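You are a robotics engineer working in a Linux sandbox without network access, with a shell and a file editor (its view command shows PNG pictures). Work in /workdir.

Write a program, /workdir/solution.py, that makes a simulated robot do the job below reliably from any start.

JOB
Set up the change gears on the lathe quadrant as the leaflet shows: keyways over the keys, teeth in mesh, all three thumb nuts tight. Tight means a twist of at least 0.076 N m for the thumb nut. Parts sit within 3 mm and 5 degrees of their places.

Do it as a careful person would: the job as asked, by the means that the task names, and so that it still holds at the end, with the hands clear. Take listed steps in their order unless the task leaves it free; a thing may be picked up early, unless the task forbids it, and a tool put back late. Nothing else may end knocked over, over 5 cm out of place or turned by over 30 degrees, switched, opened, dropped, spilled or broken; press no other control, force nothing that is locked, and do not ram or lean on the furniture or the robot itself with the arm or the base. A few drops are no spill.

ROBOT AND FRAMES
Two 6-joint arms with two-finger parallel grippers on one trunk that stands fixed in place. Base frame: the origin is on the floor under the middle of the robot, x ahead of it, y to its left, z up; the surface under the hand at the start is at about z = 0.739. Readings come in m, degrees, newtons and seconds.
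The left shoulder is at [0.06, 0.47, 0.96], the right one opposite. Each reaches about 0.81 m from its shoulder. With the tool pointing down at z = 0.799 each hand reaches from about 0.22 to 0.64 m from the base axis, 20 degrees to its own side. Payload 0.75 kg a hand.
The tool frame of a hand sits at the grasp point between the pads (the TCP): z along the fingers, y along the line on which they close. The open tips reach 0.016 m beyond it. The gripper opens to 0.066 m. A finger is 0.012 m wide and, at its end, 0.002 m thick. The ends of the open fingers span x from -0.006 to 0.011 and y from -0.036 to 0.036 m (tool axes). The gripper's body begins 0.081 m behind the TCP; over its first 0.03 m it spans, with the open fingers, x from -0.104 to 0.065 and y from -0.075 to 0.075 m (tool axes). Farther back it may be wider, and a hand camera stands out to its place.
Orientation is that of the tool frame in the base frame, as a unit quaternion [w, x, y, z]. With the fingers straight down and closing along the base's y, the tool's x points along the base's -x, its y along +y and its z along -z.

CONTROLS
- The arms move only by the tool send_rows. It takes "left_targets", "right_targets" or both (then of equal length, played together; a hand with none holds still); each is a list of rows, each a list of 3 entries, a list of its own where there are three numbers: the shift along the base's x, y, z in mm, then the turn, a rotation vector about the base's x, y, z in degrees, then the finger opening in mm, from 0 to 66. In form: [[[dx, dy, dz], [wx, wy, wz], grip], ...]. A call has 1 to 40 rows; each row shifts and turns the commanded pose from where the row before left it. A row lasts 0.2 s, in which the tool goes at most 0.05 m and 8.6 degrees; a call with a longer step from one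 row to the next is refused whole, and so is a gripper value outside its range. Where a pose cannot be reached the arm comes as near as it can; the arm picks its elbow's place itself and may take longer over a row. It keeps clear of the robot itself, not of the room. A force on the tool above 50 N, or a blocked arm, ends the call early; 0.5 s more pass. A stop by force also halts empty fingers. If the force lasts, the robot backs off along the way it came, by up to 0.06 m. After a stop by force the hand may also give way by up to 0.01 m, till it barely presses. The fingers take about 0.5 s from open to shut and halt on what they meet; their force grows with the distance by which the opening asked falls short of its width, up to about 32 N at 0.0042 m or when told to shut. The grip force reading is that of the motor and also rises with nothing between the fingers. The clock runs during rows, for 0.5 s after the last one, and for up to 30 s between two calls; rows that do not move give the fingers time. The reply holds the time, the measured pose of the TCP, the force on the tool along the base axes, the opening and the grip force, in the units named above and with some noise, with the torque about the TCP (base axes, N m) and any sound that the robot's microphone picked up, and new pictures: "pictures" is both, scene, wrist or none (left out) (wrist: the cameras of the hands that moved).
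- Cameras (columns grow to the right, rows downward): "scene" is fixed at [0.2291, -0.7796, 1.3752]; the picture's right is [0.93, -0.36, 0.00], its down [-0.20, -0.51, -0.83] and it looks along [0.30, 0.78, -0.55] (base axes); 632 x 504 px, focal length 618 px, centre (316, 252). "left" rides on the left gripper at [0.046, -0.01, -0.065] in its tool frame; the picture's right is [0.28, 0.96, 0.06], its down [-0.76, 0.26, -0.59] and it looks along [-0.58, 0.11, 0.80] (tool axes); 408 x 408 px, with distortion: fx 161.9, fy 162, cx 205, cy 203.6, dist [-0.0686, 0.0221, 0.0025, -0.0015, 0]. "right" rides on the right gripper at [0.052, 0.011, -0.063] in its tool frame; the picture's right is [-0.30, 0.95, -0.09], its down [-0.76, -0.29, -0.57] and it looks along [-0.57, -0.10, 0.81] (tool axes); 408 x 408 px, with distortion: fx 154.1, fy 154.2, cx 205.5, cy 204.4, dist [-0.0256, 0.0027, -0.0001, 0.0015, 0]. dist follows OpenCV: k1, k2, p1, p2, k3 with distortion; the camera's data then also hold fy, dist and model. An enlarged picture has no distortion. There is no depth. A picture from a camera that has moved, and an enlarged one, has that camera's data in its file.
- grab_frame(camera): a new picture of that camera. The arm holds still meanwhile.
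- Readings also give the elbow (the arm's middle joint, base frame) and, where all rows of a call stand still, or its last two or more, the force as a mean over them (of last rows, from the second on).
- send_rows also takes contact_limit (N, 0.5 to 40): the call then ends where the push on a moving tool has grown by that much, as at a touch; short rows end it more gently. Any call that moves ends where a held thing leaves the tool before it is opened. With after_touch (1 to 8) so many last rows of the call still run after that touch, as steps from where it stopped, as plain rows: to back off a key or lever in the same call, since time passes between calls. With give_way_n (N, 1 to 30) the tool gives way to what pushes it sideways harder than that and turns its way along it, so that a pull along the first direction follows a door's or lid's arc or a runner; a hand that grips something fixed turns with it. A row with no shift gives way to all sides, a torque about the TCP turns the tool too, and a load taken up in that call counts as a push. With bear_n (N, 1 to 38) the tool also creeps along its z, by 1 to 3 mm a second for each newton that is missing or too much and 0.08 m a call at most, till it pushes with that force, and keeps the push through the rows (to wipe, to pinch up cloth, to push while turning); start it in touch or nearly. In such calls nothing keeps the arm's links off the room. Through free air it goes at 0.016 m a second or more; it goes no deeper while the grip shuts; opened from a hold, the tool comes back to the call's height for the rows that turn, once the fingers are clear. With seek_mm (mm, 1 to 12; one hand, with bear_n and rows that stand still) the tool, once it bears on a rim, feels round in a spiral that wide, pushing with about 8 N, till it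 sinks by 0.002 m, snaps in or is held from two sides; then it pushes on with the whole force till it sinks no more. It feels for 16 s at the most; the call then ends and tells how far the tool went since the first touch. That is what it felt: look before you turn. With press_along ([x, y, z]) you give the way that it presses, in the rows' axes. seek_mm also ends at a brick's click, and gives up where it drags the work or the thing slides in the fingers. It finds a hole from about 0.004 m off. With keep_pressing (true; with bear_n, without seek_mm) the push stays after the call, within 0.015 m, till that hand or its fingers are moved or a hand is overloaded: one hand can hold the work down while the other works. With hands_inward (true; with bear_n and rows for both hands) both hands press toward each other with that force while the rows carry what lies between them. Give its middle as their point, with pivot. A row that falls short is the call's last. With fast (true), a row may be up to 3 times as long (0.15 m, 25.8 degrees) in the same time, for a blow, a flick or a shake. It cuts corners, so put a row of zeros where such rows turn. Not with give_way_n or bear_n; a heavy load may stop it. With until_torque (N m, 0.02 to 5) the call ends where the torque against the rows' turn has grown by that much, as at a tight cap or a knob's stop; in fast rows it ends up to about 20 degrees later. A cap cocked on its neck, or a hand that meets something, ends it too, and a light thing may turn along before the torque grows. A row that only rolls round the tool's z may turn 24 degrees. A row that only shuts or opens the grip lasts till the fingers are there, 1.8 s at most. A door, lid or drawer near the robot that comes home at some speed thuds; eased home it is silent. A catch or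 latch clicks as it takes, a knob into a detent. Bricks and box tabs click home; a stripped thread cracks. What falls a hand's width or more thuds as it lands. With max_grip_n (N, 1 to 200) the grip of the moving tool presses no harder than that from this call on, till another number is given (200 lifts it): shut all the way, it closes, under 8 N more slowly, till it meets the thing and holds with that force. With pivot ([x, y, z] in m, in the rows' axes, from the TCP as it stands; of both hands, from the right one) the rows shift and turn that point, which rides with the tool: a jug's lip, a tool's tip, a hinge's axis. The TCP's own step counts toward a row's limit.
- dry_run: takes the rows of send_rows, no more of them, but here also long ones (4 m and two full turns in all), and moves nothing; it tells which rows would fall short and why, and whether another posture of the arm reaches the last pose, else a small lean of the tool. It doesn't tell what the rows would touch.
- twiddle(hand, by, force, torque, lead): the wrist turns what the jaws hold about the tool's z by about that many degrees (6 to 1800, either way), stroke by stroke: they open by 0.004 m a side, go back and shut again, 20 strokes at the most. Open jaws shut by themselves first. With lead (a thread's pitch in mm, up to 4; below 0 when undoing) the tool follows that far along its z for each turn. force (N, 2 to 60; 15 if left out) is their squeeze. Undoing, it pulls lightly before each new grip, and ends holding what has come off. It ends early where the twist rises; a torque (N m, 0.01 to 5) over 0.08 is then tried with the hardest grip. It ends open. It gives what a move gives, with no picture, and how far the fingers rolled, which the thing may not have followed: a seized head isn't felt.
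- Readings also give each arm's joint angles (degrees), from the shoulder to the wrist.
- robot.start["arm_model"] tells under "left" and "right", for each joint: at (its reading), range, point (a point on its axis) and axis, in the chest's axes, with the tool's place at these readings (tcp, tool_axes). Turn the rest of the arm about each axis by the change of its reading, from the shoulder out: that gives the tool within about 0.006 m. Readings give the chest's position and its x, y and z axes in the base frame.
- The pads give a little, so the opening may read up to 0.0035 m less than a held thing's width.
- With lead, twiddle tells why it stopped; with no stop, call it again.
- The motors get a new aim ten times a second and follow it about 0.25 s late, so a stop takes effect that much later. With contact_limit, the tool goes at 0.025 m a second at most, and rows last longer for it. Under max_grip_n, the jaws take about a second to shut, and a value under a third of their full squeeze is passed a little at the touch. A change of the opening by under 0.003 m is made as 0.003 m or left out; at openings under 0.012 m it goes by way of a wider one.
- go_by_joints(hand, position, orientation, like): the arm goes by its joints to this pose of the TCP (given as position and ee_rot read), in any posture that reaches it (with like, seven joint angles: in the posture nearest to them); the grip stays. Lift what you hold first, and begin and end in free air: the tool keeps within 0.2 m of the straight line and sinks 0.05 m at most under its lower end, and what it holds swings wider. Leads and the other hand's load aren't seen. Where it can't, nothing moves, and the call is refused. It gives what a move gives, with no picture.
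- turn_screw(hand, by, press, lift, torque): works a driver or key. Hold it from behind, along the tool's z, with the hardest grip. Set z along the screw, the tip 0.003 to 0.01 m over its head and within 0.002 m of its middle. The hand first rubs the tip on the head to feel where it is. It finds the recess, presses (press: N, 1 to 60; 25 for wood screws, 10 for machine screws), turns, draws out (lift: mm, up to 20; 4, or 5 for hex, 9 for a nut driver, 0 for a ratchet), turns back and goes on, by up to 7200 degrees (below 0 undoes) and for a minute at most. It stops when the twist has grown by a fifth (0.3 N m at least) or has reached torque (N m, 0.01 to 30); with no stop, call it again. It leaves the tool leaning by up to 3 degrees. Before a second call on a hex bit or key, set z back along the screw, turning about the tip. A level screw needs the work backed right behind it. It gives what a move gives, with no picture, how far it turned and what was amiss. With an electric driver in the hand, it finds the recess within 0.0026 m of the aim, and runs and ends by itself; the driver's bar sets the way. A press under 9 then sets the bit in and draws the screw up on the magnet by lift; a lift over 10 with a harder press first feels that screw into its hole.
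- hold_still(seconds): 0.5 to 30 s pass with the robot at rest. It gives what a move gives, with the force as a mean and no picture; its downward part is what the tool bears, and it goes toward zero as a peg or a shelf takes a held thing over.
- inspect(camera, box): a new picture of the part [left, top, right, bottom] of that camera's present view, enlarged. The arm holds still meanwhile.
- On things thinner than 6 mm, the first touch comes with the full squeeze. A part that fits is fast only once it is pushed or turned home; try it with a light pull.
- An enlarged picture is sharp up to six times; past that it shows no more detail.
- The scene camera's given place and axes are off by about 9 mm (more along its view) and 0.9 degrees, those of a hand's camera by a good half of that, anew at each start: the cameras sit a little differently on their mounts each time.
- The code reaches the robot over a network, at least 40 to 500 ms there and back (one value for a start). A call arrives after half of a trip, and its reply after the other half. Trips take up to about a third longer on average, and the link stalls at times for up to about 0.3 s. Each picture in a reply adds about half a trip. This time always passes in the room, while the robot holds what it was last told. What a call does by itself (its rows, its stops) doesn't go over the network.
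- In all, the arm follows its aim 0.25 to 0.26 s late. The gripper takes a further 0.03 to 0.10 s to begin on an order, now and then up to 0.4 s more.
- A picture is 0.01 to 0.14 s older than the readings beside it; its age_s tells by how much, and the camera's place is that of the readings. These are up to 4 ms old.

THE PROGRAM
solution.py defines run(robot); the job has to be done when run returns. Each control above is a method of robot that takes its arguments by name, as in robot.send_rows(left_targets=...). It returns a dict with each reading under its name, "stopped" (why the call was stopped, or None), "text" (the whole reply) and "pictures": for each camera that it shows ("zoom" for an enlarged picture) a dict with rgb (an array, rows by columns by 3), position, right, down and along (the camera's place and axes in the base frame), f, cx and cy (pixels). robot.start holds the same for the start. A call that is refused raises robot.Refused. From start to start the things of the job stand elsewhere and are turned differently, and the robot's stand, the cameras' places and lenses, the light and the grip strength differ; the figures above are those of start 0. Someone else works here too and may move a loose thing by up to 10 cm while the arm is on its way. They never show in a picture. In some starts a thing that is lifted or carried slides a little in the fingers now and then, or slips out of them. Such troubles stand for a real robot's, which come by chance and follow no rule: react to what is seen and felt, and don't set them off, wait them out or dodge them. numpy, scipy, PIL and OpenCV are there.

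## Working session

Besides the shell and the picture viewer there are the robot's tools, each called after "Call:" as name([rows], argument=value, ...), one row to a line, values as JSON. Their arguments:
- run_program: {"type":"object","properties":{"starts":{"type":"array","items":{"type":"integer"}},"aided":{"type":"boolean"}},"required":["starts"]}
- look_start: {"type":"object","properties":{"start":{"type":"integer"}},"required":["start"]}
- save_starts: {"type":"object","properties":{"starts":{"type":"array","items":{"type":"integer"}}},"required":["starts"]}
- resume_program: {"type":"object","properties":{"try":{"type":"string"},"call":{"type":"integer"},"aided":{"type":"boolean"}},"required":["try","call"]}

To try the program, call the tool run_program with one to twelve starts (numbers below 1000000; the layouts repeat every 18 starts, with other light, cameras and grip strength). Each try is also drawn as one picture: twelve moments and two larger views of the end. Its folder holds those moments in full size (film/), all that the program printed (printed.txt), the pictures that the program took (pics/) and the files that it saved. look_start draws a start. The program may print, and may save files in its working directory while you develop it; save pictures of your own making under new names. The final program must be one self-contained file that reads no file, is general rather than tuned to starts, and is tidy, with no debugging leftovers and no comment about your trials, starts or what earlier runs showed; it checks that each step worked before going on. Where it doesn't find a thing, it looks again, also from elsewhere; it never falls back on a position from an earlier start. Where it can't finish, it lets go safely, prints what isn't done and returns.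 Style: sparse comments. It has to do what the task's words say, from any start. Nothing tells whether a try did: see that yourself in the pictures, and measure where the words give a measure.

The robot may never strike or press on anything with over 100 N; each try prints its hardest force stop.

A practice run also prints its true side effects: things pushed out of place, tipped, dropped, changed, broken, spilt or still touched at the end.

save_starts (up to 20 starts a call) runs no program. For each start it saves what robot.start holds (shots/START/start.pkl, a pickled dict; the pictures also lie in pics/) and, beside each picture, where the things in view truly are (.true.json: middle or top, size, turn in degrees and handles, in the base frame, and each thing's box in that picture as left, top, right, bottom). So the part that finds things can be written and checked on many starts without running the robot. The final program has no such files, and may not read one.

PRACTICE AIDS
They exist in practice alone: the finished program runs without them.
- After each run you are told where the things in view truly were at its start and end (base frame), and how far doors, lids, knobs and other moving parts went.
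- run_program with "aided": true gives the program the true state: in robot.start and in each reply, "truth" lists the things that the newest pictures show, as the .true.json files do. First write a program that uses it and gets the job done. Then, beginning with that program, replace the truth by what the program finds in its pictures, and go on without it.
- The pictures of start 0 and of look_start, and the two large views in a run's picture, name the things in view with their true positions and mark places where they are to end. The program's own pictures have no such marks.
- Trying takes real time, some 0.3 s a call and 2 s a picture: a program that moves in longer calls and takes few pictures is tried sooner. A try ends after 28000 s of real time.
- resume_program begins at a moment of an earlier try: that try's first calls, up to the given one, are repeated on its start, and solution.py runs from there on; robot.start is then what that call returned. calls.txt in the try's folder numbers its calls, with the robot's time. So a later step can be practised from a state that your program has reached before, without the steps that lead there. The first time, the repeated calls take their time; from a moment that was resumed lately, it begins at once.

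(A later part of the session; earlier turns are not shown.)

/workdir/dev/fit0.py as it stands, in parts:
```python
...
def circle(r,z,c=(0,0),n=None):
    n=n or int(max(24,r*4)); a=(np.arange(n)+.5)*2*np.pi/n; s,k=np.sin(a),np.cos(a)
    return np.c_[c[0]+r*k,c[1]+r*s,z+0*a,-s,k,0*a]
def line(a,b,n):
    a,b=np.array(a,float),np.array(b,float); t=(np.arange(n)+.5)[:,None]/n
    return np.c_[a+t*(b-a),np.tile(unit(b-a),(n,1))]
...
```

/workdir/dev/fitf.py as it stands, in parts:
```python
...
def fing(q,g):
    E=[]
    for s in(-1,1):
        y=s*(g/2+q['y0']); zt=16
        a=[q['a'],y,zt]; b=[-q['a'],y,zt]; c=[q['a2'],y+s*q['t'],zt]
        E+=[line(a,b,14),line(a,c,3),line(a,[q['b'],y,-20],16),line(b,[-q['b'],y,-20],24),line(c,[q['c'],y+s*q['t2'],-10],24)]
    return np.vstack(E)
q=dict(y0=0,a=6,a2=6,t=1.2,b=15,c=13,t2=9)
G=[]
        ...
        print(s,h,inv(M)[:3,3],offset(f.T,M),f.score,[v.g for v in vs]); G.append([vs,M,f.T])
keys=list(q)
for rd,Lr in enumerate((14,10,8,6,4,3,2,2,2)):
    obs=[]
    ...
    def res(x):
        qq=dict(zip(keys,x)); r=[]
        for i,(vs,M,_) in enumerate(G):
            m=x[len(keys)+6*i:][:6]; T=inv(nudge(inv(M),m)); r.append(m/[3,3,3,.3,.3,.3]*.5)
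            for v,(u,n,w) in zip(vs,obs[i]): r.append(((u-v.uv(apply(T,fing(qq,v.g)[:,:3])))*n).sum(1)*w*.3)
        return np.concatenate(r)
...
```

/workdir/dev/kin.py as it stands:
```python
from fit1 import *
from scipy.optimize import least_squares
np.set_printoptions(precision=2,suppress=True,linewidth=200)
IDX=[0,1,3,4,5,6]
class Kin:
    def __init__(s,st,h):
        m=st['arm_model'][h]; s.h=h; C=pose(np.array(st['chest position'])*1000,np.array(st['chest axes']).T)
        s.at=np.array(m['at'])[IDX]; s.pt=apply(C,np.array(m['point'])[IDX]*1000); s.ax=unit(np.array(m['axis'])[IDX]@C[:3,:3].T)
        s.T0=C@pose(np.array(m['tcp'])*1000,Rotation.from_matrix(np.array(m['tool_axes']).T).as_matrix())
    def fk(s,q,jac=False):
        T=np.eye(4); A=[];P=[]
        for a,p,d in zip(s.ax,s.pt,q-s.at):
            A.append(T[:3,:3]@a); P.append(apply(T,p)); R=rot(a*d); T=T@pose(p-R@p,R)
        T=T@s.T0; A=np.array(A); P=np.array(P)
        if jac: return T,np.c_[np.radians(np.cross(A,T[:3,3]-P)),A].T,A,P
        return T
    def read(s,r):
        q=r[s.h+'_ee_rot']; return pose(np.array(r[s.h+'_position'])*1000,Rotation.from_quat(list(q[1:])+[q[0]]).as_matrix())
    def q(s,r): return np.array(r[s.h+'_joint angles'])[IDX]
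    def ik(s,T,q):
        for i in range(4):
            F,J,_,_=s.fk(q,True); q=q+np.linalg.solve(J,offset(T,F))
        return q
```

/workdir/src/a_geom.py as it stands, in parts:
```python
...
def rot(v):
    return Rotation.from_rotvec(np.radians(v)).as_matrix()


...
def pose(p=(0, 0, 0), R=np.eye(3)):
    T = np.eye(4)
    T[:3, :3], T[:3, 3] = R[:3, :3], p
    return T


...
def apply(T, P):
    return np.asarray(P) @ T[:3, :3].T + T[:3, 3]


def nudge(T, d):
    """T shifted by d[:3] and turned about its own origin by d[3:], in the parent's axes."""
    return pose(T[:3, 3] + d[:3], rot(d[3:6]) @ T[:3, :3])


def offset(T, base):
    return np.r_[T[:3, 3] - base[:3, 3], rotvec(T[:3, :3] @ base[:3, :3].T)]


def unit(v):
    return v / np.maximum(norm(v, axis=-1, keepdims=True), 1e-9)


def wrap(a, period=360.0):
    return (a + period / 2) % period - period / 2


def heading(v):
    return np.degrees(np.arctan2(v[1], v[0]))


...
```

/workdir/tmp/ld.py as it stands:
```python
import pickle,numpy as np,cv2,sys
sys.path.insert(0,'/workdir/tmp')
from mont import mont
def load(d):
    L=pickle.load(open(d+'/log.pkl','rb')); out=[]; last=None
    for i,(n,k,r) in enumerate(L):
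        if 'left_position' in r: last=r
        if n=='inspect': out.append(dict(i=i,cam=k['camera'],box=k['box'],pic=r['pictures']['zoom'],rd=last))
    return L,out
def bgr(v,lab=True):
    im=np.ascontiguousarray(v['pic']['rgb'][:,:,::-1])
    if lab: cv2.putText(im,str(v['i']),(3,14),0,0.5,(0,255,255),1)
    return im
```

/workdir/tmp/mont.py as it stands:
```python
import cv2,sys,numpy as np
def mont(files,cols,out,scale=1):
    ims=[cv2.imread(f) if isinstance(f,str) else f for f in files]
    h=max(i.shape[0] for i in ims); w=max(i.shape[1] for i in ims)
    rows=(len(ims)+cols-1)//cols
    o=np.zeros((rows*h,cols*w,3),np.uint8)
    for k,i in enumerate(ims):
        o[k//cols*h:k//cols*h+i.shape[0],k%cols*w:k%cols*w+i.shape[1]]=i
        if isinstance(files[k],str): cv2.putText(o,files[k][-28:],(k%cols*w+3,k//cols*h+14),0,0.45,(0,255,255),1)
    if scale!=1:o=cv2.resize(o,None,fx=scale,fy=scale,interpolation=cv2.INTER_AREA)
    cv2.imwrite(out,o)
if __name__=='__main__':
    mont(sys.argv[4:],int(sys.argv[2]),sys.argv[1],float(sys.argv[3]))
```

View /workdir/tmp/a.png

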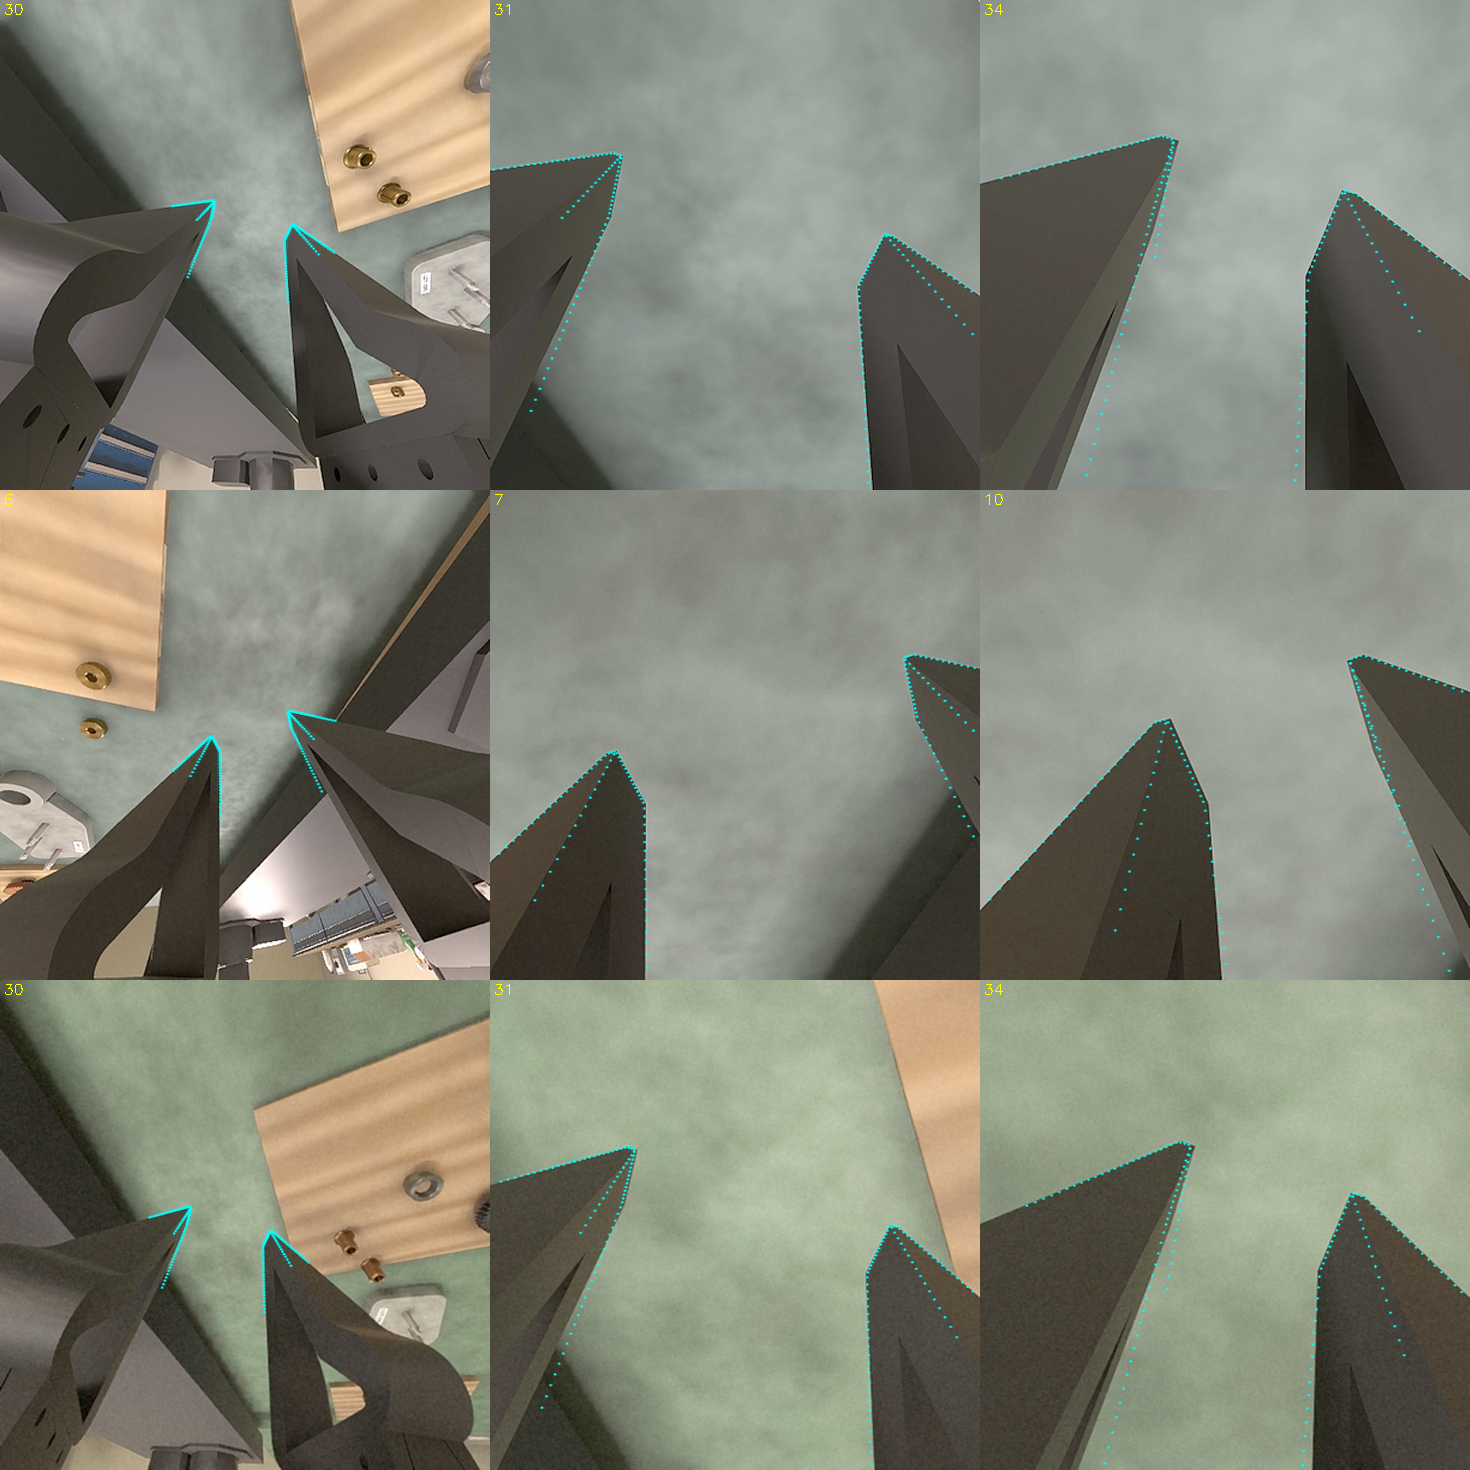

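```bash
cd /workdir && python3 - <<'E'
import re
s=open('dev/fitf.py').read()
s=s.replace("""        a=[q['a'],y,zt]; b=[-q['a'],y,zt]; c=[q['a2'],y+s*q['t'],zt]
        E+=[line(a,b,14),line(a,c,3),line(a,[q['b'],y,-20],16),line(b,[-q['b'],y,-20],24),line(c,[q['c'],y+s*q['t2'],-10],24)]""",
"""        zt=q['zt']; a=[q['a'],y,zt]; b=[-q['am'],y,q['zm']]; c=[q['a2'],y+s*q['t'],zt]
        E+=[line(a,b,14),line(a,c,3),line(a,[q['b'],y+s*q['toe'],-40],24),line(b,[-q['bm'],y+s*q['toe'],-40],34),line(c,[q['c'],y+s*q['t2'],-10],24)]""")
s=s.replace("q=dict(y0=0,a=6,a2=6,t=1.2,b=15,c=13,t2=9)","q=dict(y0=0,a=4.9,am=4.9,a2=4.9,zt=16,zm=16,t=1.2,b=17,bm=17,toe=1.5,c=9.7,t2=11)")
s=s.replace("qq=dict(zip(keys,x)); r=[]","qq=dict(zip(keys,x)); r=[(x[:len(keys)]-q0)*.1]").replace("keys=list(q)","keys=list(q); q0=np.array(list(q.values()))")
open('dev/fitf.py','w').write(s)
E
python3 dev/fitf.py | tail -12
```

```text
212.7 {'y0': -0.08, 'a': 5.81, 'am': 4.01, 'a2': 5.78, 'zt': 14.45, 'zm': 14.32, 't': 1.61, 'b': 17.48, 'bm': 20.84, 'toe': 4.44, 'c': 10.82, 't2': 12.53}
155.0 {'y0': -0.07, 'a': 5.81, 'am': 4.04, 'a2': 5.78, 'zt': 13.65, 'zm': 13.47, 't': 1.6, 'b': 17.16, 'bm': 20.94, 'toe': 4.51, 'c': 10.6, 't2': 12.26}
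103.8 {'y0': -0.07, 'a': 5.91, 'am': 3.96, 'a2': 5.86, 'zt': 12.97, 'zm': 12.75, 't': 1.62, 'b': 16.91, 'bm': 21.04, 'toe': 4.6, 'c': 10.51, 't2': 11.95}
66.2 {'y0': -0.08, 'a': 5.97, 'am': 3.92, 'a2': 5.92, 'zt': 13.87, 'zm': 13.59, 't': 1.65, 'b': 16.91, 'bm': 21.78, 'toe': 4.85, 'c': 10.71, 't2': 12.31}
60.2 {'y0': -0.08, 'a': 6.0, 'am': 3.9, 'a2': 5.94, 'zt': 15.88, 'zm': 15.55, 't': 1.67, 'b': 17.16, 'bm': 22.83, 'toe': 5.19, 'c': 11.11, 't2': 13.16}
57.5 {'y0': -0.08, 'a': 6.02, 'am': 3.88, 'a2': 5.96, 'zt': 16.33, 'zm': 15.96, 't': 1.7, 'b': 17.21, 'bm': 23.3, 'toe': 5.37, 'c': 11.2, 't2': 13.35}
[[-0.43 -1.7  -1.52 -0.12 -0.12 -0.13]
 [-0.4  -4.46  5.56 -0.23  0.73 -0.01]
 [ 2.83 -3.65 -3.62 -0.21  0.09 -0.03]
 [ 2.66  0.58 -9.77 -0.64  0.22 -0.6 ]
 [-1.52  1.87  7.64  0.12 -0.22 -0.43]
 [-5.19 -1.57  0.53  0.88 -0.67  0.53]]
```

```bash
cd /workdir && python3 - <<'E'
import sys; sys.path.insert(0,'dev')
from kin import *
from ld import load
L,V=load('runs/008_start0'); st=L[0][2]
for h in('left','right'):
    K=Kin(st,h); I=inv(K.T0); print(apply(I,K.pt),K.ax@K.T0[:3,:3], st['arm_model'][h]['range'])
E
sed -i 's/(14,10,8,6,4,3,2,2,2)/(14,10,8,6,4,3,3,3,2,2,2,2,2,2)/' dev/fitf.py; python3 dev/fitf.py | tail -8
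```

```text
[[ 334.33  245.86   92.41]
 [ 335.2   246.52   44.33]
 [ 239.7   176.31 -237.63]
 [  79.87   58.73 -212.41]
 [  -0.1    -0.07 -199.75]
 [   0.01    0.    -95.02]] [[-0.02 -0.01  1.  ]
 [-0.59  0.81  0.  ]
 [-0.59  0.81  0.  ]
 [ 0.8   0.59 -0.13]
 [-0.59  0.81  0.  ]
 [-0.   -0.   -1.  ]] [[-175.0, 175.0], [-104.0, 70.0], [0.0, 0.0], [2.0, 178.0], [-175.0, 175.0], [-105.0, 126.0], [-175.0, 175.0]]
[[ 271.63 -344.96   83.09]
 [ 272.31 -345.8    35.1 ]
 [ 184.29 -233.98 -235.66]
 [  61.36  -77.97 -211.72]
 [  -0.     -0.01 -199.75]
 [   0.03    0.03  -95.02]] [[ 0.01 -0.02 -1.  ]
 [ 0.79  0.62  0.  ]
 [ 0.79  0.62  0.  ]
 [-0.61  0.78  0.12]
 [ 0.79  0.62 -0.  ]
 [ 0.   -0.    1.  ]] [[-175.0, 175.0], [-104.0, 70.0], [0.0, 0.0], [2.0, 178.0], [-175.0, 175.0], [-105.0, 126.0], [-175.0, 175.0]]
56.2 {'y0': -0.09, 'a': 6.11, 'am': 3.8, 'a2': 6.04, 'zt': 16.37, 'zm': 15.93, 't': 1.74, 'b': 17.09, 'bm': 23.84, 'toe': 5.62, 'c': 11.25, 't2': 13.35}
55.7 {'y0': -0.09, 'a': 6.13, 'am': 3.79, 'a2': 6.05, 'zt': 16.42, 'zm': 15.98, 't': 1.76, 'b': 17.08, 'bm': 23.91, 'toe': 5.64, 'c': 11.27, 't2': 13.36}
[[-0.49 -1.45 -1.59 -0.01  0.02 -0.  ]
 [-0.33 -4.39  5.65 -0.18  0.75 -0.  ]
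 [ 2.69 -2.32 -4.09  0.27  0.41  0.54]
 [ 2.55  0.9  -9.71 -0.5   0.33 -0.5 ]
 [-1.54  2.2   7.56  0.25 -0.08 -0.25]
 [-5.27 -1.21  0.73  1.11 -0.58  0.62]]
```

View /workdir/tmp/a.png

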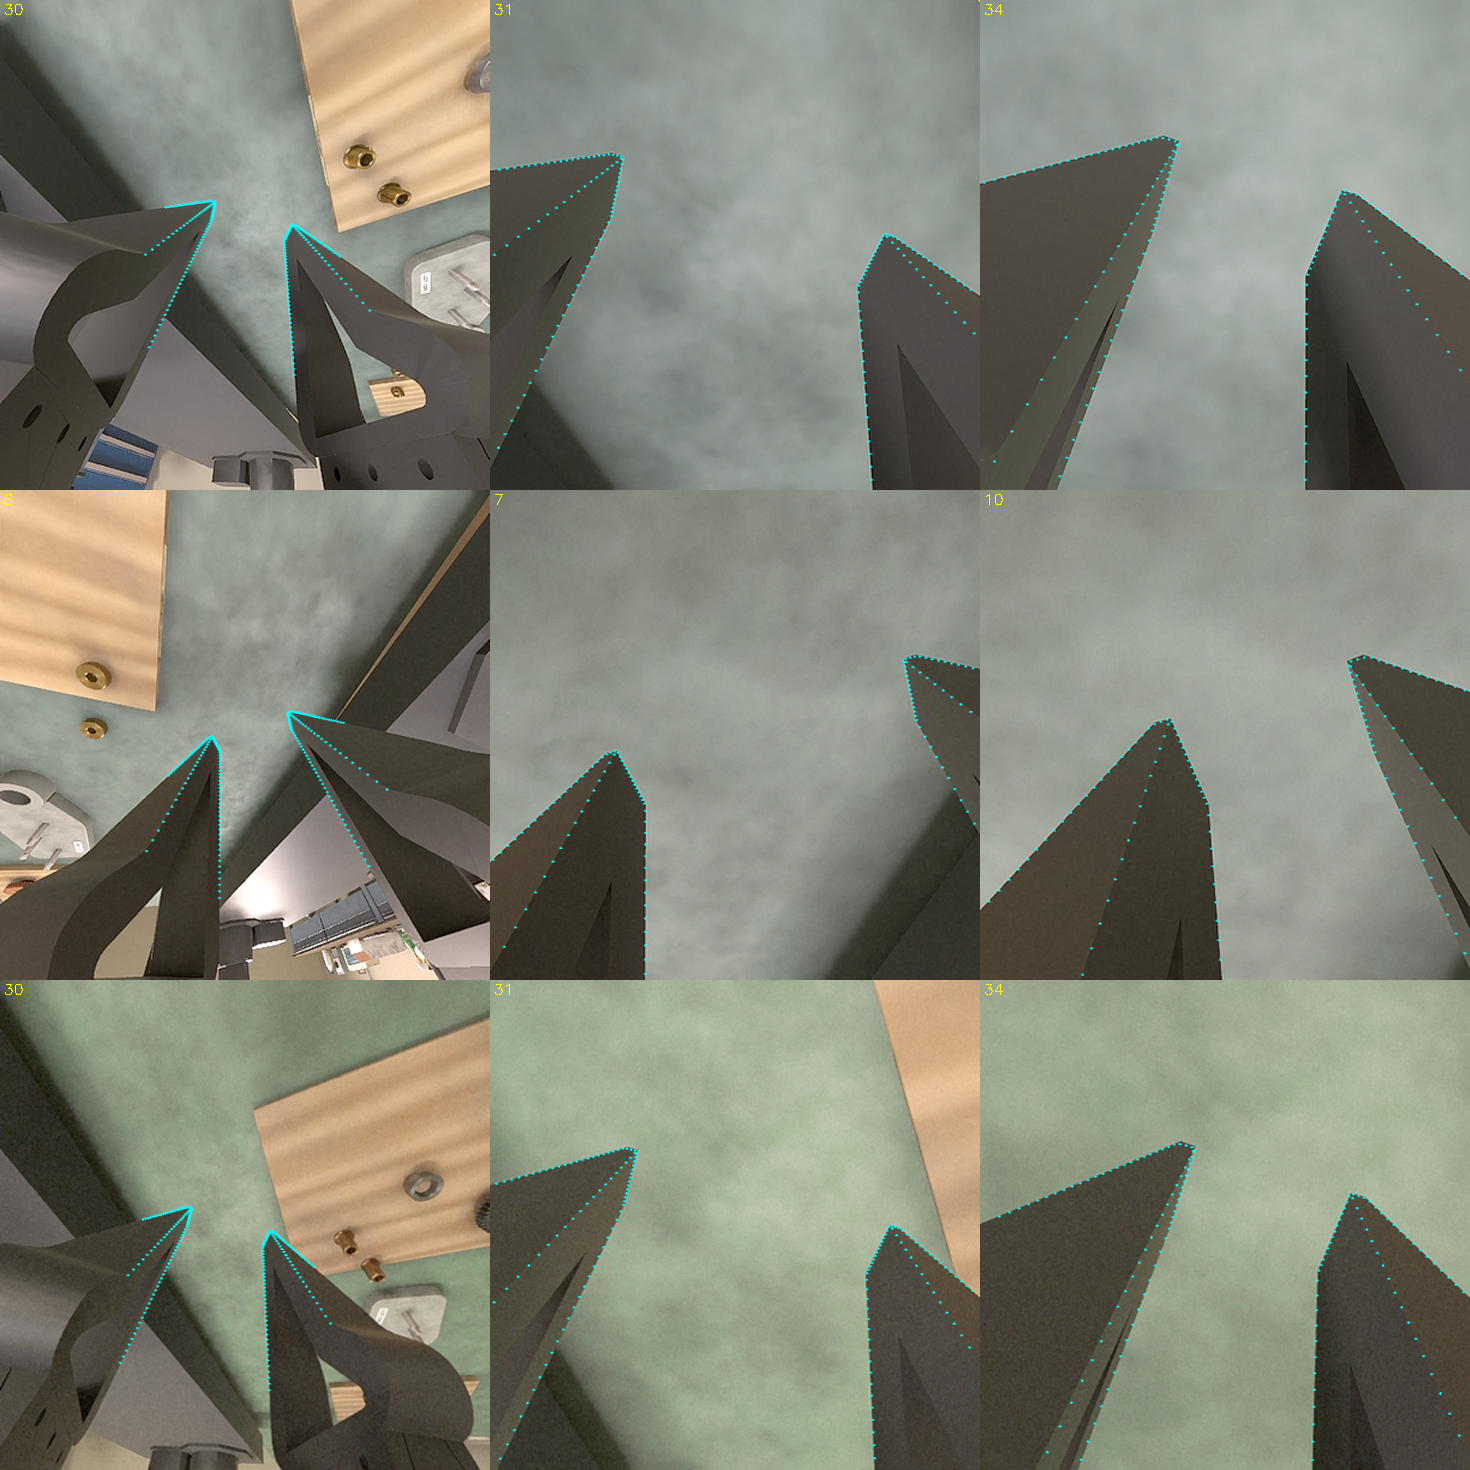

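```bash
cd /workdir
cat > src/c_arm.py <<'E'
from b_vision import *
#---


# ---------------------------------------------------------------- the arms

JOINTS = [0, 1, 3, 4, 5, 6]
PLAY = np.array([0.6, 1.1, 0.9, 0.25, 0.25, 0.6])
DOWN = np.diag([-1.0, 1.0, -1.0])


class Chain:
    """Kinematics of one arm."""

    def __init__(self, start, side):
        model = start["arm_model"][side]
        chest = pose(np.array(start["chest position"]) * 1000, np.array(start["chest axes"]).T)
        self.zero, self.range = np.array(model["at"])[JOINTS], np.array(model["range"])[JOINTS]
        self.points = apply(chest, np.array(model["point"])[JOINTS] * 1000)
        self.axes = unit(np.array(model["axis"])[JOINTS] @ chest[:3, :3].T)
        axes = Rotation.from_matrix(chest[:3, :3] @ np.array(model["tool_axes"]).T).as_matrix()
        self.tool = pose(apply(chest, np.array(model["tcp"]) * 1000), axes)

    def forward(self, q):
        """The tool's pose and its derivative by the joint angles."""
        T, axes, points = np.eye(4), [], []
        for a, p, R in zip(self.axes, self.points, rot(self.axes * (q - self.zero)[:, None])):
            axes.append(T[:3, :3] @ a)
            points.append(apply(T, p))
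            T = T @ pose(p - R @ p, R)
        T = T @ self.tool
        return T, np.c_[np.radians(np.cross(axes, T[:3, 3] - points)), axes].T

    def inverse(self, T, q=None):
        if q is None:
            q = self.zero.copy()
            swing = heading(T[:3, 3] - self.points[0]) - heading(self.tool[:3, 3] - self.points[0])
            q[0] += swing * self.axes[0, 2]
            F, J = self.forward(q)
            q[5] = wrap(q[5] + (heading(T[:3, 1]) - heading(F[:3, 1])) * np.sign(J[5, 5]))
        for _ in range(25):
            F, J = self.forward(q)
            error = offset(T, F)
            if abs(error).max() < 1e-3:
                return q
            step = np.linalg.solve(J.T @ J + 1e-4 * np.eye(6), J.T @ error)
            q = q + step * min(1, 25 / abs(step).max())
        return np.full(6, np.nan)

    def margin(self, q):
        return np.nan_to_num(np.minimum(q - self.range[:, 0], self.range[:, 1] - q), nan=-90)
E
cat > dev/mk.py <<'E'
import sys
out=[]
for f in sys.argv[1:]:
    s=open(f).read(); out.append(s.split('#---\n',1)[-1])
open('/workdir/solution.py','w').write(''.join(out))
E
cat > dev/x_base.py <<'E'
from c_arm import *
#---
import pickle,time
np.set_printoptions(precision=2,suppress=True,linewidth=220)
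LOG=[]; _f=open('out.txt','w')
def say(*a): print(*a,file=_f,flush=True)
class Rec:
    def __init__(s,robot): s.r=robot; s.start=robot.start; s.last=robot.start; s.Refused=robot.Refused; LOG.append(('start',{},robot.start))
    def __getattr__(s,n):
        def f(**k):
            t=time.time(); r=getattr(s.r,n)(**k); r['wall']=time.time()-t; LOG.append((n,k,r))
            if 'left_position' in r: s.last=r
            return r
        return f
def save(): pickle.dump(LOG,open('log.pkl','wb'))
CAL={'left':([2.15,0.2,0.21,-5.31,-1.91,1.33],[1.82,-1.77,-1.31,-0.33,-0.05,0]),'right':([0.17,0.18,-0.31,-0.65,0.99,-1.89],[1.95,-4.23,5.64,0.07,0.58,0.04])}
class Arm:
    def __init__(s,rb,h,st=None):
        s.rb=rb; s.h=h; s.K=Chain(st or rb.start,h); s.off=np.array(CAL[h][0]); s.read(rb.start); s.cmd=s.T.copy(); s.qc=s.q.copy(); s.g=66
        s.lead=np.array([-PLAY/2,PLAY/2]); s.way=np.zeros(6,int)
    def read(s,r):
        q=r[s.h+'_ee_rot']; s.T=pose(np.array(r[s.h+'_position'])*1000,Rotation.from_quat(list(q[1:])+[q[0]]).as_matrix())
        s.q=s.K.inverse(s.T,np.array(r[s.h+'_joint angles'])[JOINTS]); s.r=r
    @property
    def P(s): return s.K.forward(s.q+s.off)[0]
    def solve(s,T,near=False): return s.K.inverse(T,s.q+s.off if near else None)-s.off
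    def ori(s,p,tilt=0,roll=0): return pose(p,rot(heading(np.array(p)-s.K.points[0])*Z)@rot(-tilt*Y)@rot(roll*Z)@DOWN)
    def send(s,Ts,hold=0,**k):
        rows=[]
        for T in Ts:
            d=offset(T,s.cmd); n=int(max(norm(d[:3])/45,norm(d[3:])/8))+1; s.cmd=T; rows+=[[list(d[:3]/n),list(d[3:]/n),s.g]]*n
        rows+=[[[0,0,0],[0,0,0],s.g]]*hold
        for i in range(0,len(rows),40): s.read(s.rb.send_rows(**{s.h+'_targets':rows[i:i+40]},**k))
        s.qc=s.K.inverse(s.cmd,s.qc)
    def follow(s,path,hold=1,**k):
        q0=s.q; last=s.q; lead=s.qc-s.q; way0=s.way.copy(); Ts=[]; asked=np.zeros(6,bool); J=np.arange(6)
        for q in path:
            mv=abs(q-last)>.012; asked|=mv; s.way=np.where(mv,q>last,s.way); lead=np.where(mv,s.lead[s.way,J],lead)
            if not Ts: Ts.append(s.K.forward(last+lead)[0])
            Ts.append(s.K.forward(q+lead)[0]); last=q
        s.send(Ts,hold,**k)
        ch=(s.qc-s.q-s.lead[s.way,J])*asked
        s.lead[s.way,J]+=ch; s.lead[1-s.way,J]+=ch*((s.way==way0)&(abs(s.q-q0)>.03)|(abs(s.q-q0).max()>3))
        gap=np.clip(s.lead[1]-s.lead[0],.4*PLAY,2*PLAY); s.lead[1-s.way,J]=s.lead[s.way,J]+gap*(1-2*s.way)
    def line(s,T,v=25,**k):
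        P=s.P; d=offset(T,P); n=int(max(norm(d[:3])/v,norm(d[3:])/7))+1; q=s.q+s.off; path=[]
        for i in range(n): q=s.K.inverse(nudge(P,d*(i+1)/n),q); path.append(q-s.off)
        s.follow(path,**k)
    def swing(s,T,**k):
        q=s.solve(T); n=int(abs(q-s.q).max()/5)+1; s.follow([s.q+(q-s.q)*(i+1)/n for i in range(n)],**k)
    def settle(s,T,tol=.25,n=6,**k):
        for i in range(n):
            e=offset(T,s.P)
            if norm(e[:3])<tol and norm(e[3:])<2*tol: break
            s.line(T,**k)
        return i,offset(T,s.P)
E
cat > dev/x1.py <<'E'
#---
def run(robot):
    rb=Rec(robot); rng=np.random.default_rng(0)
    try:
      for h,sg in(('left',1),('right',-1)):
        A=Arm(rb,h)
        for k in range(6):
            T=A.ori(np.array([360,sg*200,900])+rng.uniform(-1,1,3)*[80,120,20],0,rng.uniform(-150,150)); A.swing(T); es=[offset(T,A.P)]
            for i in range(6): A.line(T); es.append(offset(T,A.P))
            es=np.array(es); say(h,A.q,norm(es[:,:3],axis=1),norm(es[:,3:],axis=1)); say('   lead',A.lead.mean(0),A.lead[1]-A.lead[0])
            es=[]
            for dz in(15,10,5,2,2,2): T=nudge(T,np.r_[0,0,-dz,0,0,0]); A.line(T,v=5); es.append(offset(T,A.P)[:3])
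            P=A.P; A.send([],8); say('   down',*es,'creep',offset(A.P,P)[:3])
        A.swing(A.ori([300,sg*450,1000]))
    finally: save()
E
python3 dev/mk.py src/a_geom.py src/b_vision.py src/c_arm.py dev/x_base.py dev/x1.py
```

```text
(no output)
```

Call:
run_program(starts=[0,5], aided=true)

```text
start 0: the program ran to its end; ended at 320 s after 173 calls; force stops 0; side effects: none; picture: runs/009_start0/film.png
truly, at the start (base frame, m): lathe quadrant middle [0.55, 0.023, 0.765], turned -81.0 degrees; keyed bush middle [0.62, 0.425, 0.763], turned -94.0 degrees; keyed bush middle [0.436, 0.304, 0.763], turned 60.0 degrees; keyed bush middle [0.465, 0.25, 0.763], turned 175.0 degrees; small steel gear middle [0.619, -0.295, 0.764], turned -100.0 degrees; large iron gear middle [0.626, -0.396, 0.764], turned 123.0 degrees; small brass gear middle [0.617, 0.378, 0.764], turned -93.0 degrees; large fibre gear middle [0.617, 0.278, 0.764], turned -58.0 degrees; gear spacer middle [0.537, 0.328, 0.764], turned 180.0 degrees; gear spacer middle [0.542, -0.351, 0.764], turned -176.0 degrees; thumb nut middle [0.462, -0.278, 0.758], turned -136.0 degrees; thumb nut middle [0.627, -0.218, 0.746], turned -31.0 degrees; thumb nut middle [0.471, -0.201, 0.746], turned -59.0 degrees; gear parts board middle [0.547, 0.328, 0.751], turned -90.0 degrees; gear parts board middle [0.552, -0.35, 0.751], turned -86.0 degrees
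truly, at the end (base frame, m): lathe quadrant middle [0.55, 0.023, 0.765], turned -81.0 degrees; keyed bush middle [0.62, 0.425, 0.763], turned -94.0 degrees; keyed bush middle [0.436, 0.304, 0.763], turned 60.0 degrees; keyed bush middle [0.465, 0.25, 0.763], turned 175.0 degrees; small steel gear middle [0.619, -0.295, 0.764], turned -100.0 degrees; large iron gear middle [0.626, -0.396, 0.764], turned 123.0 degrees; small brass gear middle [0.617, 0.378, 0.764], turned -93.0 degrees; large fibre gear middle [0.617, 0.278, 0.764], turned -58.0 degrees; gear spacer middle [0.537, 0.328, 0.764], turned 180.0 degrees; gear spacer middle [0.542, -0.351, 0.764], turned -176.0 degrees; thumb nut middle [0.462, -0.278, 0.758], turned -136.0 degrees; thumb nut middle [0.627, -0.218, 0.746], turned -31.0 degrees; thumb nut middle [0.471, -0.201, 0.746], turned -59.0 degrees; gear parts board middle [0.552, -0.35, 0.751], turned -86.0 degrees; gear parts board middle [0.547, 0.328, 0.751], turned -90.0 degrees; brown postal box left front ear middle [0.277, -0.762, 0.74], turned to 0.0 degrees (shut 90.0, open 0.0)
truly, parts that move: brown postal box left back ear turns from 90 (shut) to 0 (open) degrees: 0 at the start, 0 to 0 on the way, 0 at the end; brown postal box left front ear turns from 90 (shut) to 0 (open) degrees: 0 at the start, 0 to 0 on the way, 0 at the end

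start 5: the program ran to its end; ended at 297 s after 174 calls; force stops 0; side effects: none; picture: runs/009_start5/film.png
truly, at the start (base frame, m): lathe quadrant middle [0.548, -0.043, 0.771], turned -96.0 degrees; keyed bush middle [0.585, 0.347, 0.77], turned -35.0 degrees; keyed bush middle [0.59, 0.14, 0.77], turned 55.0 degrees; keyed bush middle [0.481, 0.193, 0.77], turned 117.0 degrees; small steel gear middle [0.612, -0.305, 0.772], turned -123.0 degrees; large iron gear middle [0.645, 0.186, 0.772], turned -128.0 degrees; small brass gear middle [0.668, 0.286, 0.772], turned -170.0 degrees; large fibre gear middle [0.604, -0.408, 0.772], turned -10.0 degrees; gear spacer middle [0.576, 0.254, 0.772], turned 167.0 degrees; gear spacer middle [0.525, -0.35, 0.772], turned 149.0 degrees; thumb nut middle [0.437, -0.293, 0.766], turned 115.0 degrees; thumb nut middle [0.397, -0.382, 0.766], turned -142.0 degrees; thumb nut middle [0.44, -0.154, 0.753], turned 99.0 degrees
truly, at the end (base frame, m): lathe quadrant middle [0.548, -0.043, 0.771], turned -96.0 degrees; keyed bush middle [0.585, 0.347, 0.77], turned -35.0 degrees; keyed bush middle [0.59, 0.14, 0.77], turned 55.0 degrees; keyed bush middle [0.481, 0.193, 0.77], turned 117.0 degrees; small steel gear middle [0.612, -0.305, 0.772], turned -123.0 degrees; large iron gear middle [0.645, 0.186, 0.772], turned -128.0 degrees; small brass gear middle [0.668, 0.286, 0.772], turned -170.0 degrees; large fibre gear middle [0.604, -0.408, 0.772], turned -10.0 degrees; gear spacer middle [0.576, 0.254, 0.772], turned 167.0 degrees; gear spacer middle [0.525, -0.35, 0.772], turned 149.0 degrees; thumb nut middle [0.437, -0.293, 0.766], turned 115.0 degrees; thumb nut middle [0.397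, -0.382, 0.766], turned -142.0 degrees; thumb nut middle [0.44, -0.154, 0.753], turned 99.0 degrees; gear parts board middle [0.536, -0.351, 0.759], turned -94.0 degrees; brown postal box left side middle [0.285, -0.787, 0.748], turned to 0.0 degrees (shut 90.0, open 0.0); brown postal box left front ear middle [0.194, -0.781, 0.748], turned to 0.0 degrees (shut 90.0, open 0.0)
truly, parts that move: brown postal box left side turns from 90 (shut) to 0 (open) degrees: 0 at the start, 0 to 0 on the way, 0 at the end; brown postal box left front ear turns from 90 (shut) to 0 (open) degrees: 0 at the start, 0 to 0 on the way, 0 at the end
```

```bash
cd /workdir && head -21 runs/009_start0/out.txt; echo; tail -15 runs/009_start5/out.txt
```

```text
left [  43.3    25.32   88.61    5.23   67.32 -146.37] [4.71 1.61 0.67 0.45 1.89 1.66 1.32] [2.84 0.33 0.37 0.29 0.47 0.25 0.28]
   lead [ -0.12  -1.51   1.9    0.3   -3.34 359.69] [0.56 1.49 0.96 0.11 0.31 0.72]
   down [ 1.89 -1.64  1.54] [ 0.27  0.12 -1.42] [-0.95  1.12 -1.53] [-0.67 -0.33  0.09] [ 0.31 -0.57  0.25] [-0.32  0.6   0.72] creep [-0.02  0.01 -0.02]
left [ 23.8   12.11 104.43   5.46  65.07  66.88] [3.76 3.88 1.57 2.88 2.31 1.1  0.62] [2.64 0.79 0.65 1.04 0.25 0.66 0.5 ]
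   lead [-0.44  0.22 -0.22  0.65 -0.35 -1.02] [0.35 0.95 0.71 0.3  0.1  0.24]
   down [-1.44  0.16 -1.66] [ 1.04 -1.13  0.04] [1.03 0.67 1.01] [ 0.33 -1.28  1.02] [ 0.06 -1.13 -0.7 ] [-0.15  0.98 -0.46] creep [0. 0. 0.]
left [  26.2     4.47  113.25    5.36   63.98 -150.51] [1.09 2.27 1.69 0.62 1.83 0.93 1.39] [2.73 0.5  0.49 0.36 0.46 0.23 0.25]
   lead [ -0.28  -0.89   1.61   0.43  -3.2  359.39] [0.35 1.21 0.89 0.32 0.23 0.49]
   down [ 1.   -0.06  1.33] [ 1.06  0.18 -0.24] [-0.98 -0.5  -0.04] [ 0.02  0.21 -0.62] [ 0.91 -0.36  0.29] [-1.46  0.62 -0.39] creep [0.  0.1 0. ]
left [ 44.76  36.8   63.37   5.35  81.5  -98.54] [6.33 1.82 1.14 1.37 2.56 0.92 0.7 ] [1.7  0.24 0.22 0.29 0.64 0.22 0.23]
   lead [  0.35  -2.23   2.47  -0.72  -3.13 360.08] [0.49 1.37 0.57 0.27 0.33 0.37]
   down [-0.35  1.19 -3.13] [ 0.53 -2.45  0.7 ] [ 1.52 -1.42  1.04] [0.98 1.26 0.71] [ 0.43 -0.92  0.62] [ 1.27 -1.15  1.05] creep [-0.29  0.1  -0.29]
left [ 33.85  22.3   91.53   5.64  67.95 -24.13] [4.83 3.57 0.88 1.81 2.58 1.13 1.49] [2.43 0.58 0.08 0.18 0.1  0.53 0.67]
   lead [  0.6   -0.26  -0.38  -1.2   -0.71 360.64] [0.41 1.3  0.77 0.13 0.36 0.67]
   down [-0.96  1.65 -2.81] [-0.27 -0.13  0.21] [ 0.08  0.81 -0.35] [ 1.38 -0.3   2.44] [-0.28  1.16  0.25] [ 1.3   1.37 -0.24] creep [-0.  -0.  -0.1]
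left [55.87 17.56 95.38  5.29 67.94 43.02] [1.99 5.97 1.38 0.41 0.15 0.34 2.52] [1.27 1.33 0.16 0.44 0.46 0.21 0.71]
   lead [ -0.01   0.47  -0.93   0.16   0.26 359.56] [0.55 1.62 0.93 0.32 0.26 0.49]
   down [-1.17 -0.5   2.65] [-0.69  1.24 -0.12] [ 0.71 -0.5   0.28] [-1.81  0.8  -1.88] [ 0.28  1.11 -0.78] [-1.38 -0.79  1.31] creep [-0.  -0.  -0.1]
right [  37.08   12.62  101.26    0.64   65.19 -142.43] [2.01 0.98 0.98 0.89 0.49 0.57 1.48] [2.75 0.52 0.26 0.16 0.14 0.07 0.07]
   lead [-0.27 -1.26  1.84  0.51 -3.6  -0.39] [0.66 1.21 0.97 0.26 0.5  0.78]
   down [-1.17 -0.75 -0.77] [ 0.83 -0.07 -1.55] [-0.75  0.89  0.77] [ 0.24  0.91 -0.66] [ 0.15 -0.91  0.38] [ 0.26  0.98 -0.12] creep [-0.   0.  -0.1]

right [42.78 22.23 88.92  0.66 67.97 35.62] [2.83 3.02 0.82 1.7  1.46 0.8  0.66] [2.47 1.24 0.23 0.41 0.23 0.19 0.39]
   lead [ 0.34  0.5  -1.16 -0.48  0.47  0.24] [0.46 1.27 0.84 0.2  0.27 0.72]
   down [ 0.43 -0.14 -0.39] [0.34 0.24 0.91] [-0.35 -0.77  0.32] [0.73 0.52 0.22] [ 1.75 -0.88 -1.16] [ 0.05 -0.19 -1.07] creep [0. 0. 0.]
right [ 53.01  14.75 101.62   0.76  62.71  59.28] [3.65 2.04 1.07 1.37 1.39 2.73 1.3 ] [0.63 0.82 0.5  0.24 0.48 0.48 0.61]
   lead [ 0.2   0.78 -1.09 -0.08  0.16  0.02] [0.51 1.05 0.79 0.21 0.1  0.24]
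   down [-0.3  -0.33 -1.2 ] [1.13 0.94 0.03] [0.34 0.13 1.53] [ 0.12  0.33 -0.39] [-0.66 -2.08  0.05] [-0.23  0.91  0.85] creep [0. 0. 0.]
right [50.47 25.52 81.17  0.83 72.03 43.75] [3.49 2.18 1.99 2.15 1.61 1.93 3.59] [0.69 0.57 0.27 0.61 0.15 0.5  0.82]
   lead [ 0.37  0.33 -1.29 -0.56  0.31  0.5 ] [0.52 1.36 0.36 0.2  0.24 0.24]
   down [-2.34 -0.51 -3.33] [ 1.56 -0.83  0.66] [ 1.07 -0.54 -0.24] [-0.41  0.06  0.27] [ 0.47 -0.44  0.36] [ 0.58 -0.05  0.07] creep [0. 0. 0.]
right [ 36.05  11.71 106.12   0.98  61.58  50.6 ] [9.29 5.45 2.88 2.05 1.16 1.89 2.45] [0.71 0.48 0.47 0.13 0.24 0.27 0.4 ]
   lead [ 0.31  0.89 -1.21 -0.49  0.15  0.19] [0.67 1.09 0.64 0.25 0.12 0.63]
   down [-1.26  1.14 -2.08] [-1.78  0.91 -0.77] [ 0.94 -0.61  0.64] [0.35 0.08 0.65] [-0.35  0.07  0.97] [1.56 0.47 1.35] creep [0. 0. 0.]
right [ 51.9   25.56  87.14   0.76  66.78 -35.36] [3.04 1.43 0.18 1.28 0.66 1.82 0.87] [2.07 0.5  0.21 0.66 0.21 0.21 0.34]
   lead [ 0.8  -0.36  0.14 -1.65 -1.89  1.43] [0.5  1.42 0.73 0.22 0.1  0.54]
   down [-0.16 -0.78 -1.79] [ 0.45  0.2  -0.08] [ 0.87 -0.21 -0.17] [0.67 0.19 2.01] [ 0.37 -0.01 -0.28] [-1.12 -0.93 -0.85] creep [-0.   0.  -0.1]
```

```bash
cd /workdir && cat > dev/x2.py <<'E'
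#---
def run(robot):
    rb=Rec(robot); rng=np.random.default_rng(0); D=[]
    try:
        h,sg='right',-1; A=Arm(rb,h)
        for roll in (0,100):
          T=A.ori([360,sg*120,880],0,roll); A.swing(T); q0=A.K.inverse(A.cmd,A.q)
          for j in range(6):
            st=[.1,.15,.15,.1,.1,.15][j]; x=0
            for k in [1]*12+[-1]*18+[1]*6:
                x+=k*st; qc=q0+x*np.eye(6)[j]; A.send([A.K.forward(qc)[0]],1); D.append((roll,j,qc,A.q,A.T,A.r))
    finally: pickle.dump(D,open('D.pkl','wb'))
E
python3 dev/mk.py src/a_geom.py src/b_vision.py src/c_arm.py dev/x_base.py dev/x2.py; python3 -c "import matplotlib; print(matplotlib.__version__)"
```

```text
Traceback (most recent call last):
  File "<string>", line 1, in <module>
    import matplotlib; print(matplotlib.__version__)
    ^^^^^^^^^^^^^^^^^
ModuleNotFoundError: No module named 'matplotlib'
```

Call:
run_program(starts=[0], aided=true)

```text
start 0: the program ran to its end; ended at 522 s after 434 calls; force stops 0; side effects: none; picture: runs/010_start0/film.png
truly, at the start (base frame, m): lathe quadrant middle [0.55, 0.023, 0.765], turned -81.0 degrees; keyed bush middle [0.62, 0.425, 0.763], turned -94.0 degrees; keyed bush middle [0.436, 0.304, 0.763], turned 60.0 degrees; keyed bush middle [0.465, 0.25, 0.763], turned 175.0 degrees; small steel gear middle [0.619, -0.295, 0.764], turned -100.0 degrees; large iron gear middle [0.626, -0.396, 0.764], turned 123.0 degrees; small brass gear middle [0.617, 0.378, 0.764], turned -93.0 degrees; large fibre gear middle [0.617, 0.278, 0.764], turned -58.0 degrees; gear spacer middle [0.537, 0.328, 0.764], turned 180.0 degrees; gear spacer middle [0.542, -0.351, 0.764], turned -176.0 degrees; thumb nut middle [0.462, -0.278, 0.758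], turned -136.0 degrees; thumb nut middle [0.627, -0.218, 0.746], turned -31.0 degrees; thumb nut middle [0.471, -0.201, 0.746], turned -59.0 degrees; gear parts board middle [0.547, 0.328, 0.751], turned -90.0 degrees; gear parts board middle [0.552, -0.35, 0.751], turned -86.0 degrees
truly, at the end (base frame, m): lathe quadrant middle [0.55, 0.023, 0.765], turned -81.0 degrees; keyed bush middle [0.62, 0.425, 0.763], turned -94.0 degrees; keyed bush middle [0.436, 0.304, 0.763], turned 60.0 degrees; keyed bush middle [0.465, 0.25, 0.763], turned 175.0 degrees; small steel gear middle [0.619, -0.295, 0.764], turned -100.0 degrees; large iron gear middle [0.626, -0.396, 0.764], turned 123.0 degrees; small brass gear middle [0.617, 0.378, 0.764], turned -93.0 degrees; large fibre gear middle [0.617, 0.278, 0.764], turned -58.0 degrees; gear spacer middle [0.537, 0.328, 0.764], turned 180.0 degrees; gear spacer middle [0.542, -0.351, 0.764], turned -176.0 degrees; thumb nut middle [0.462, -0.278, 0.758], turned -136.0 degrees; thumb nut middle [0.627, -0.218, 0.746], turned -31.0 degrees; thumb nut middle [0.471, -0.201, 0.746], turned -59.0 degrees; gear parts board middle [0.547, 0.328, 0.751], turned -90.0 degrees; gear parts board middle [0.552, -0.35, 0.751], turned -86.0 degrees
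```

```bash
cd /workdir && cat > tmp/plot.py <<'E'
import cv2,numpy as np
COL=[(0,0,255),(0,160,0),(255,0,0),(0,160,220),(200,0,200),(160,160,0),(0,0,0)]
def plot(series,w=400,h=260,title='',yr=None):
    im=np.full((h,w,3),255,np.uint8); S=[(np.arange(len(s)),np.array(s)) if not isinstance(s,tuple) else (np.array(s[0]),np.array(s[1])) for s in series]
    x0,x1=min(s[0].min() for s in S),max(s[0].max() for s in S); y0,y1=yr or (min(s[1].min() for s in S),max(s[1].max() for s in S))
    for (x,y),c in zip(S,COL*5):
        p=np.c_[10+(x-x0)/(x1-x0+1e-9)*(w-20),h-10-(y-y0)/(y1-y0+1e-9)*(h-30)].astype(np.int32); cv2.polylines(im,[p],False,c,1,cv2.LINE_AA)
        for q in p: cv2.circle(im,tuple(q.tolist()),1,c,-1)
    cv2.putText(im,'%s y %.2f..%.2f x %.1f..%.1f'%(title,y0,y1,x0,x1),(3,12),0,.4,(0,0,0),1); return im
E
python3 - <<'E'
import sys,pickle; sys.path.insert(0,'tmp')
from plot import *; from mont import mont
D=pickle.load(open('runs/010_start0/D.pkl','rb')); ims=[]
for roll in(0,100):
  for j in range(6):
    d=[x for x in D if x[0]==roll and x[1]==j]; qc=np.array([x[2] for x in d]); q=np.array([x[3] for x in d])
    ims.append(plot([q[:,k]-q[0,k] for k in range(6)]+[qc[:,j]-qc[0,j]],title='j%d'%(j+1),w=380,h=250))
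mont(ims,3,'tmp/a.png')
E
```

```text
(no output)
```

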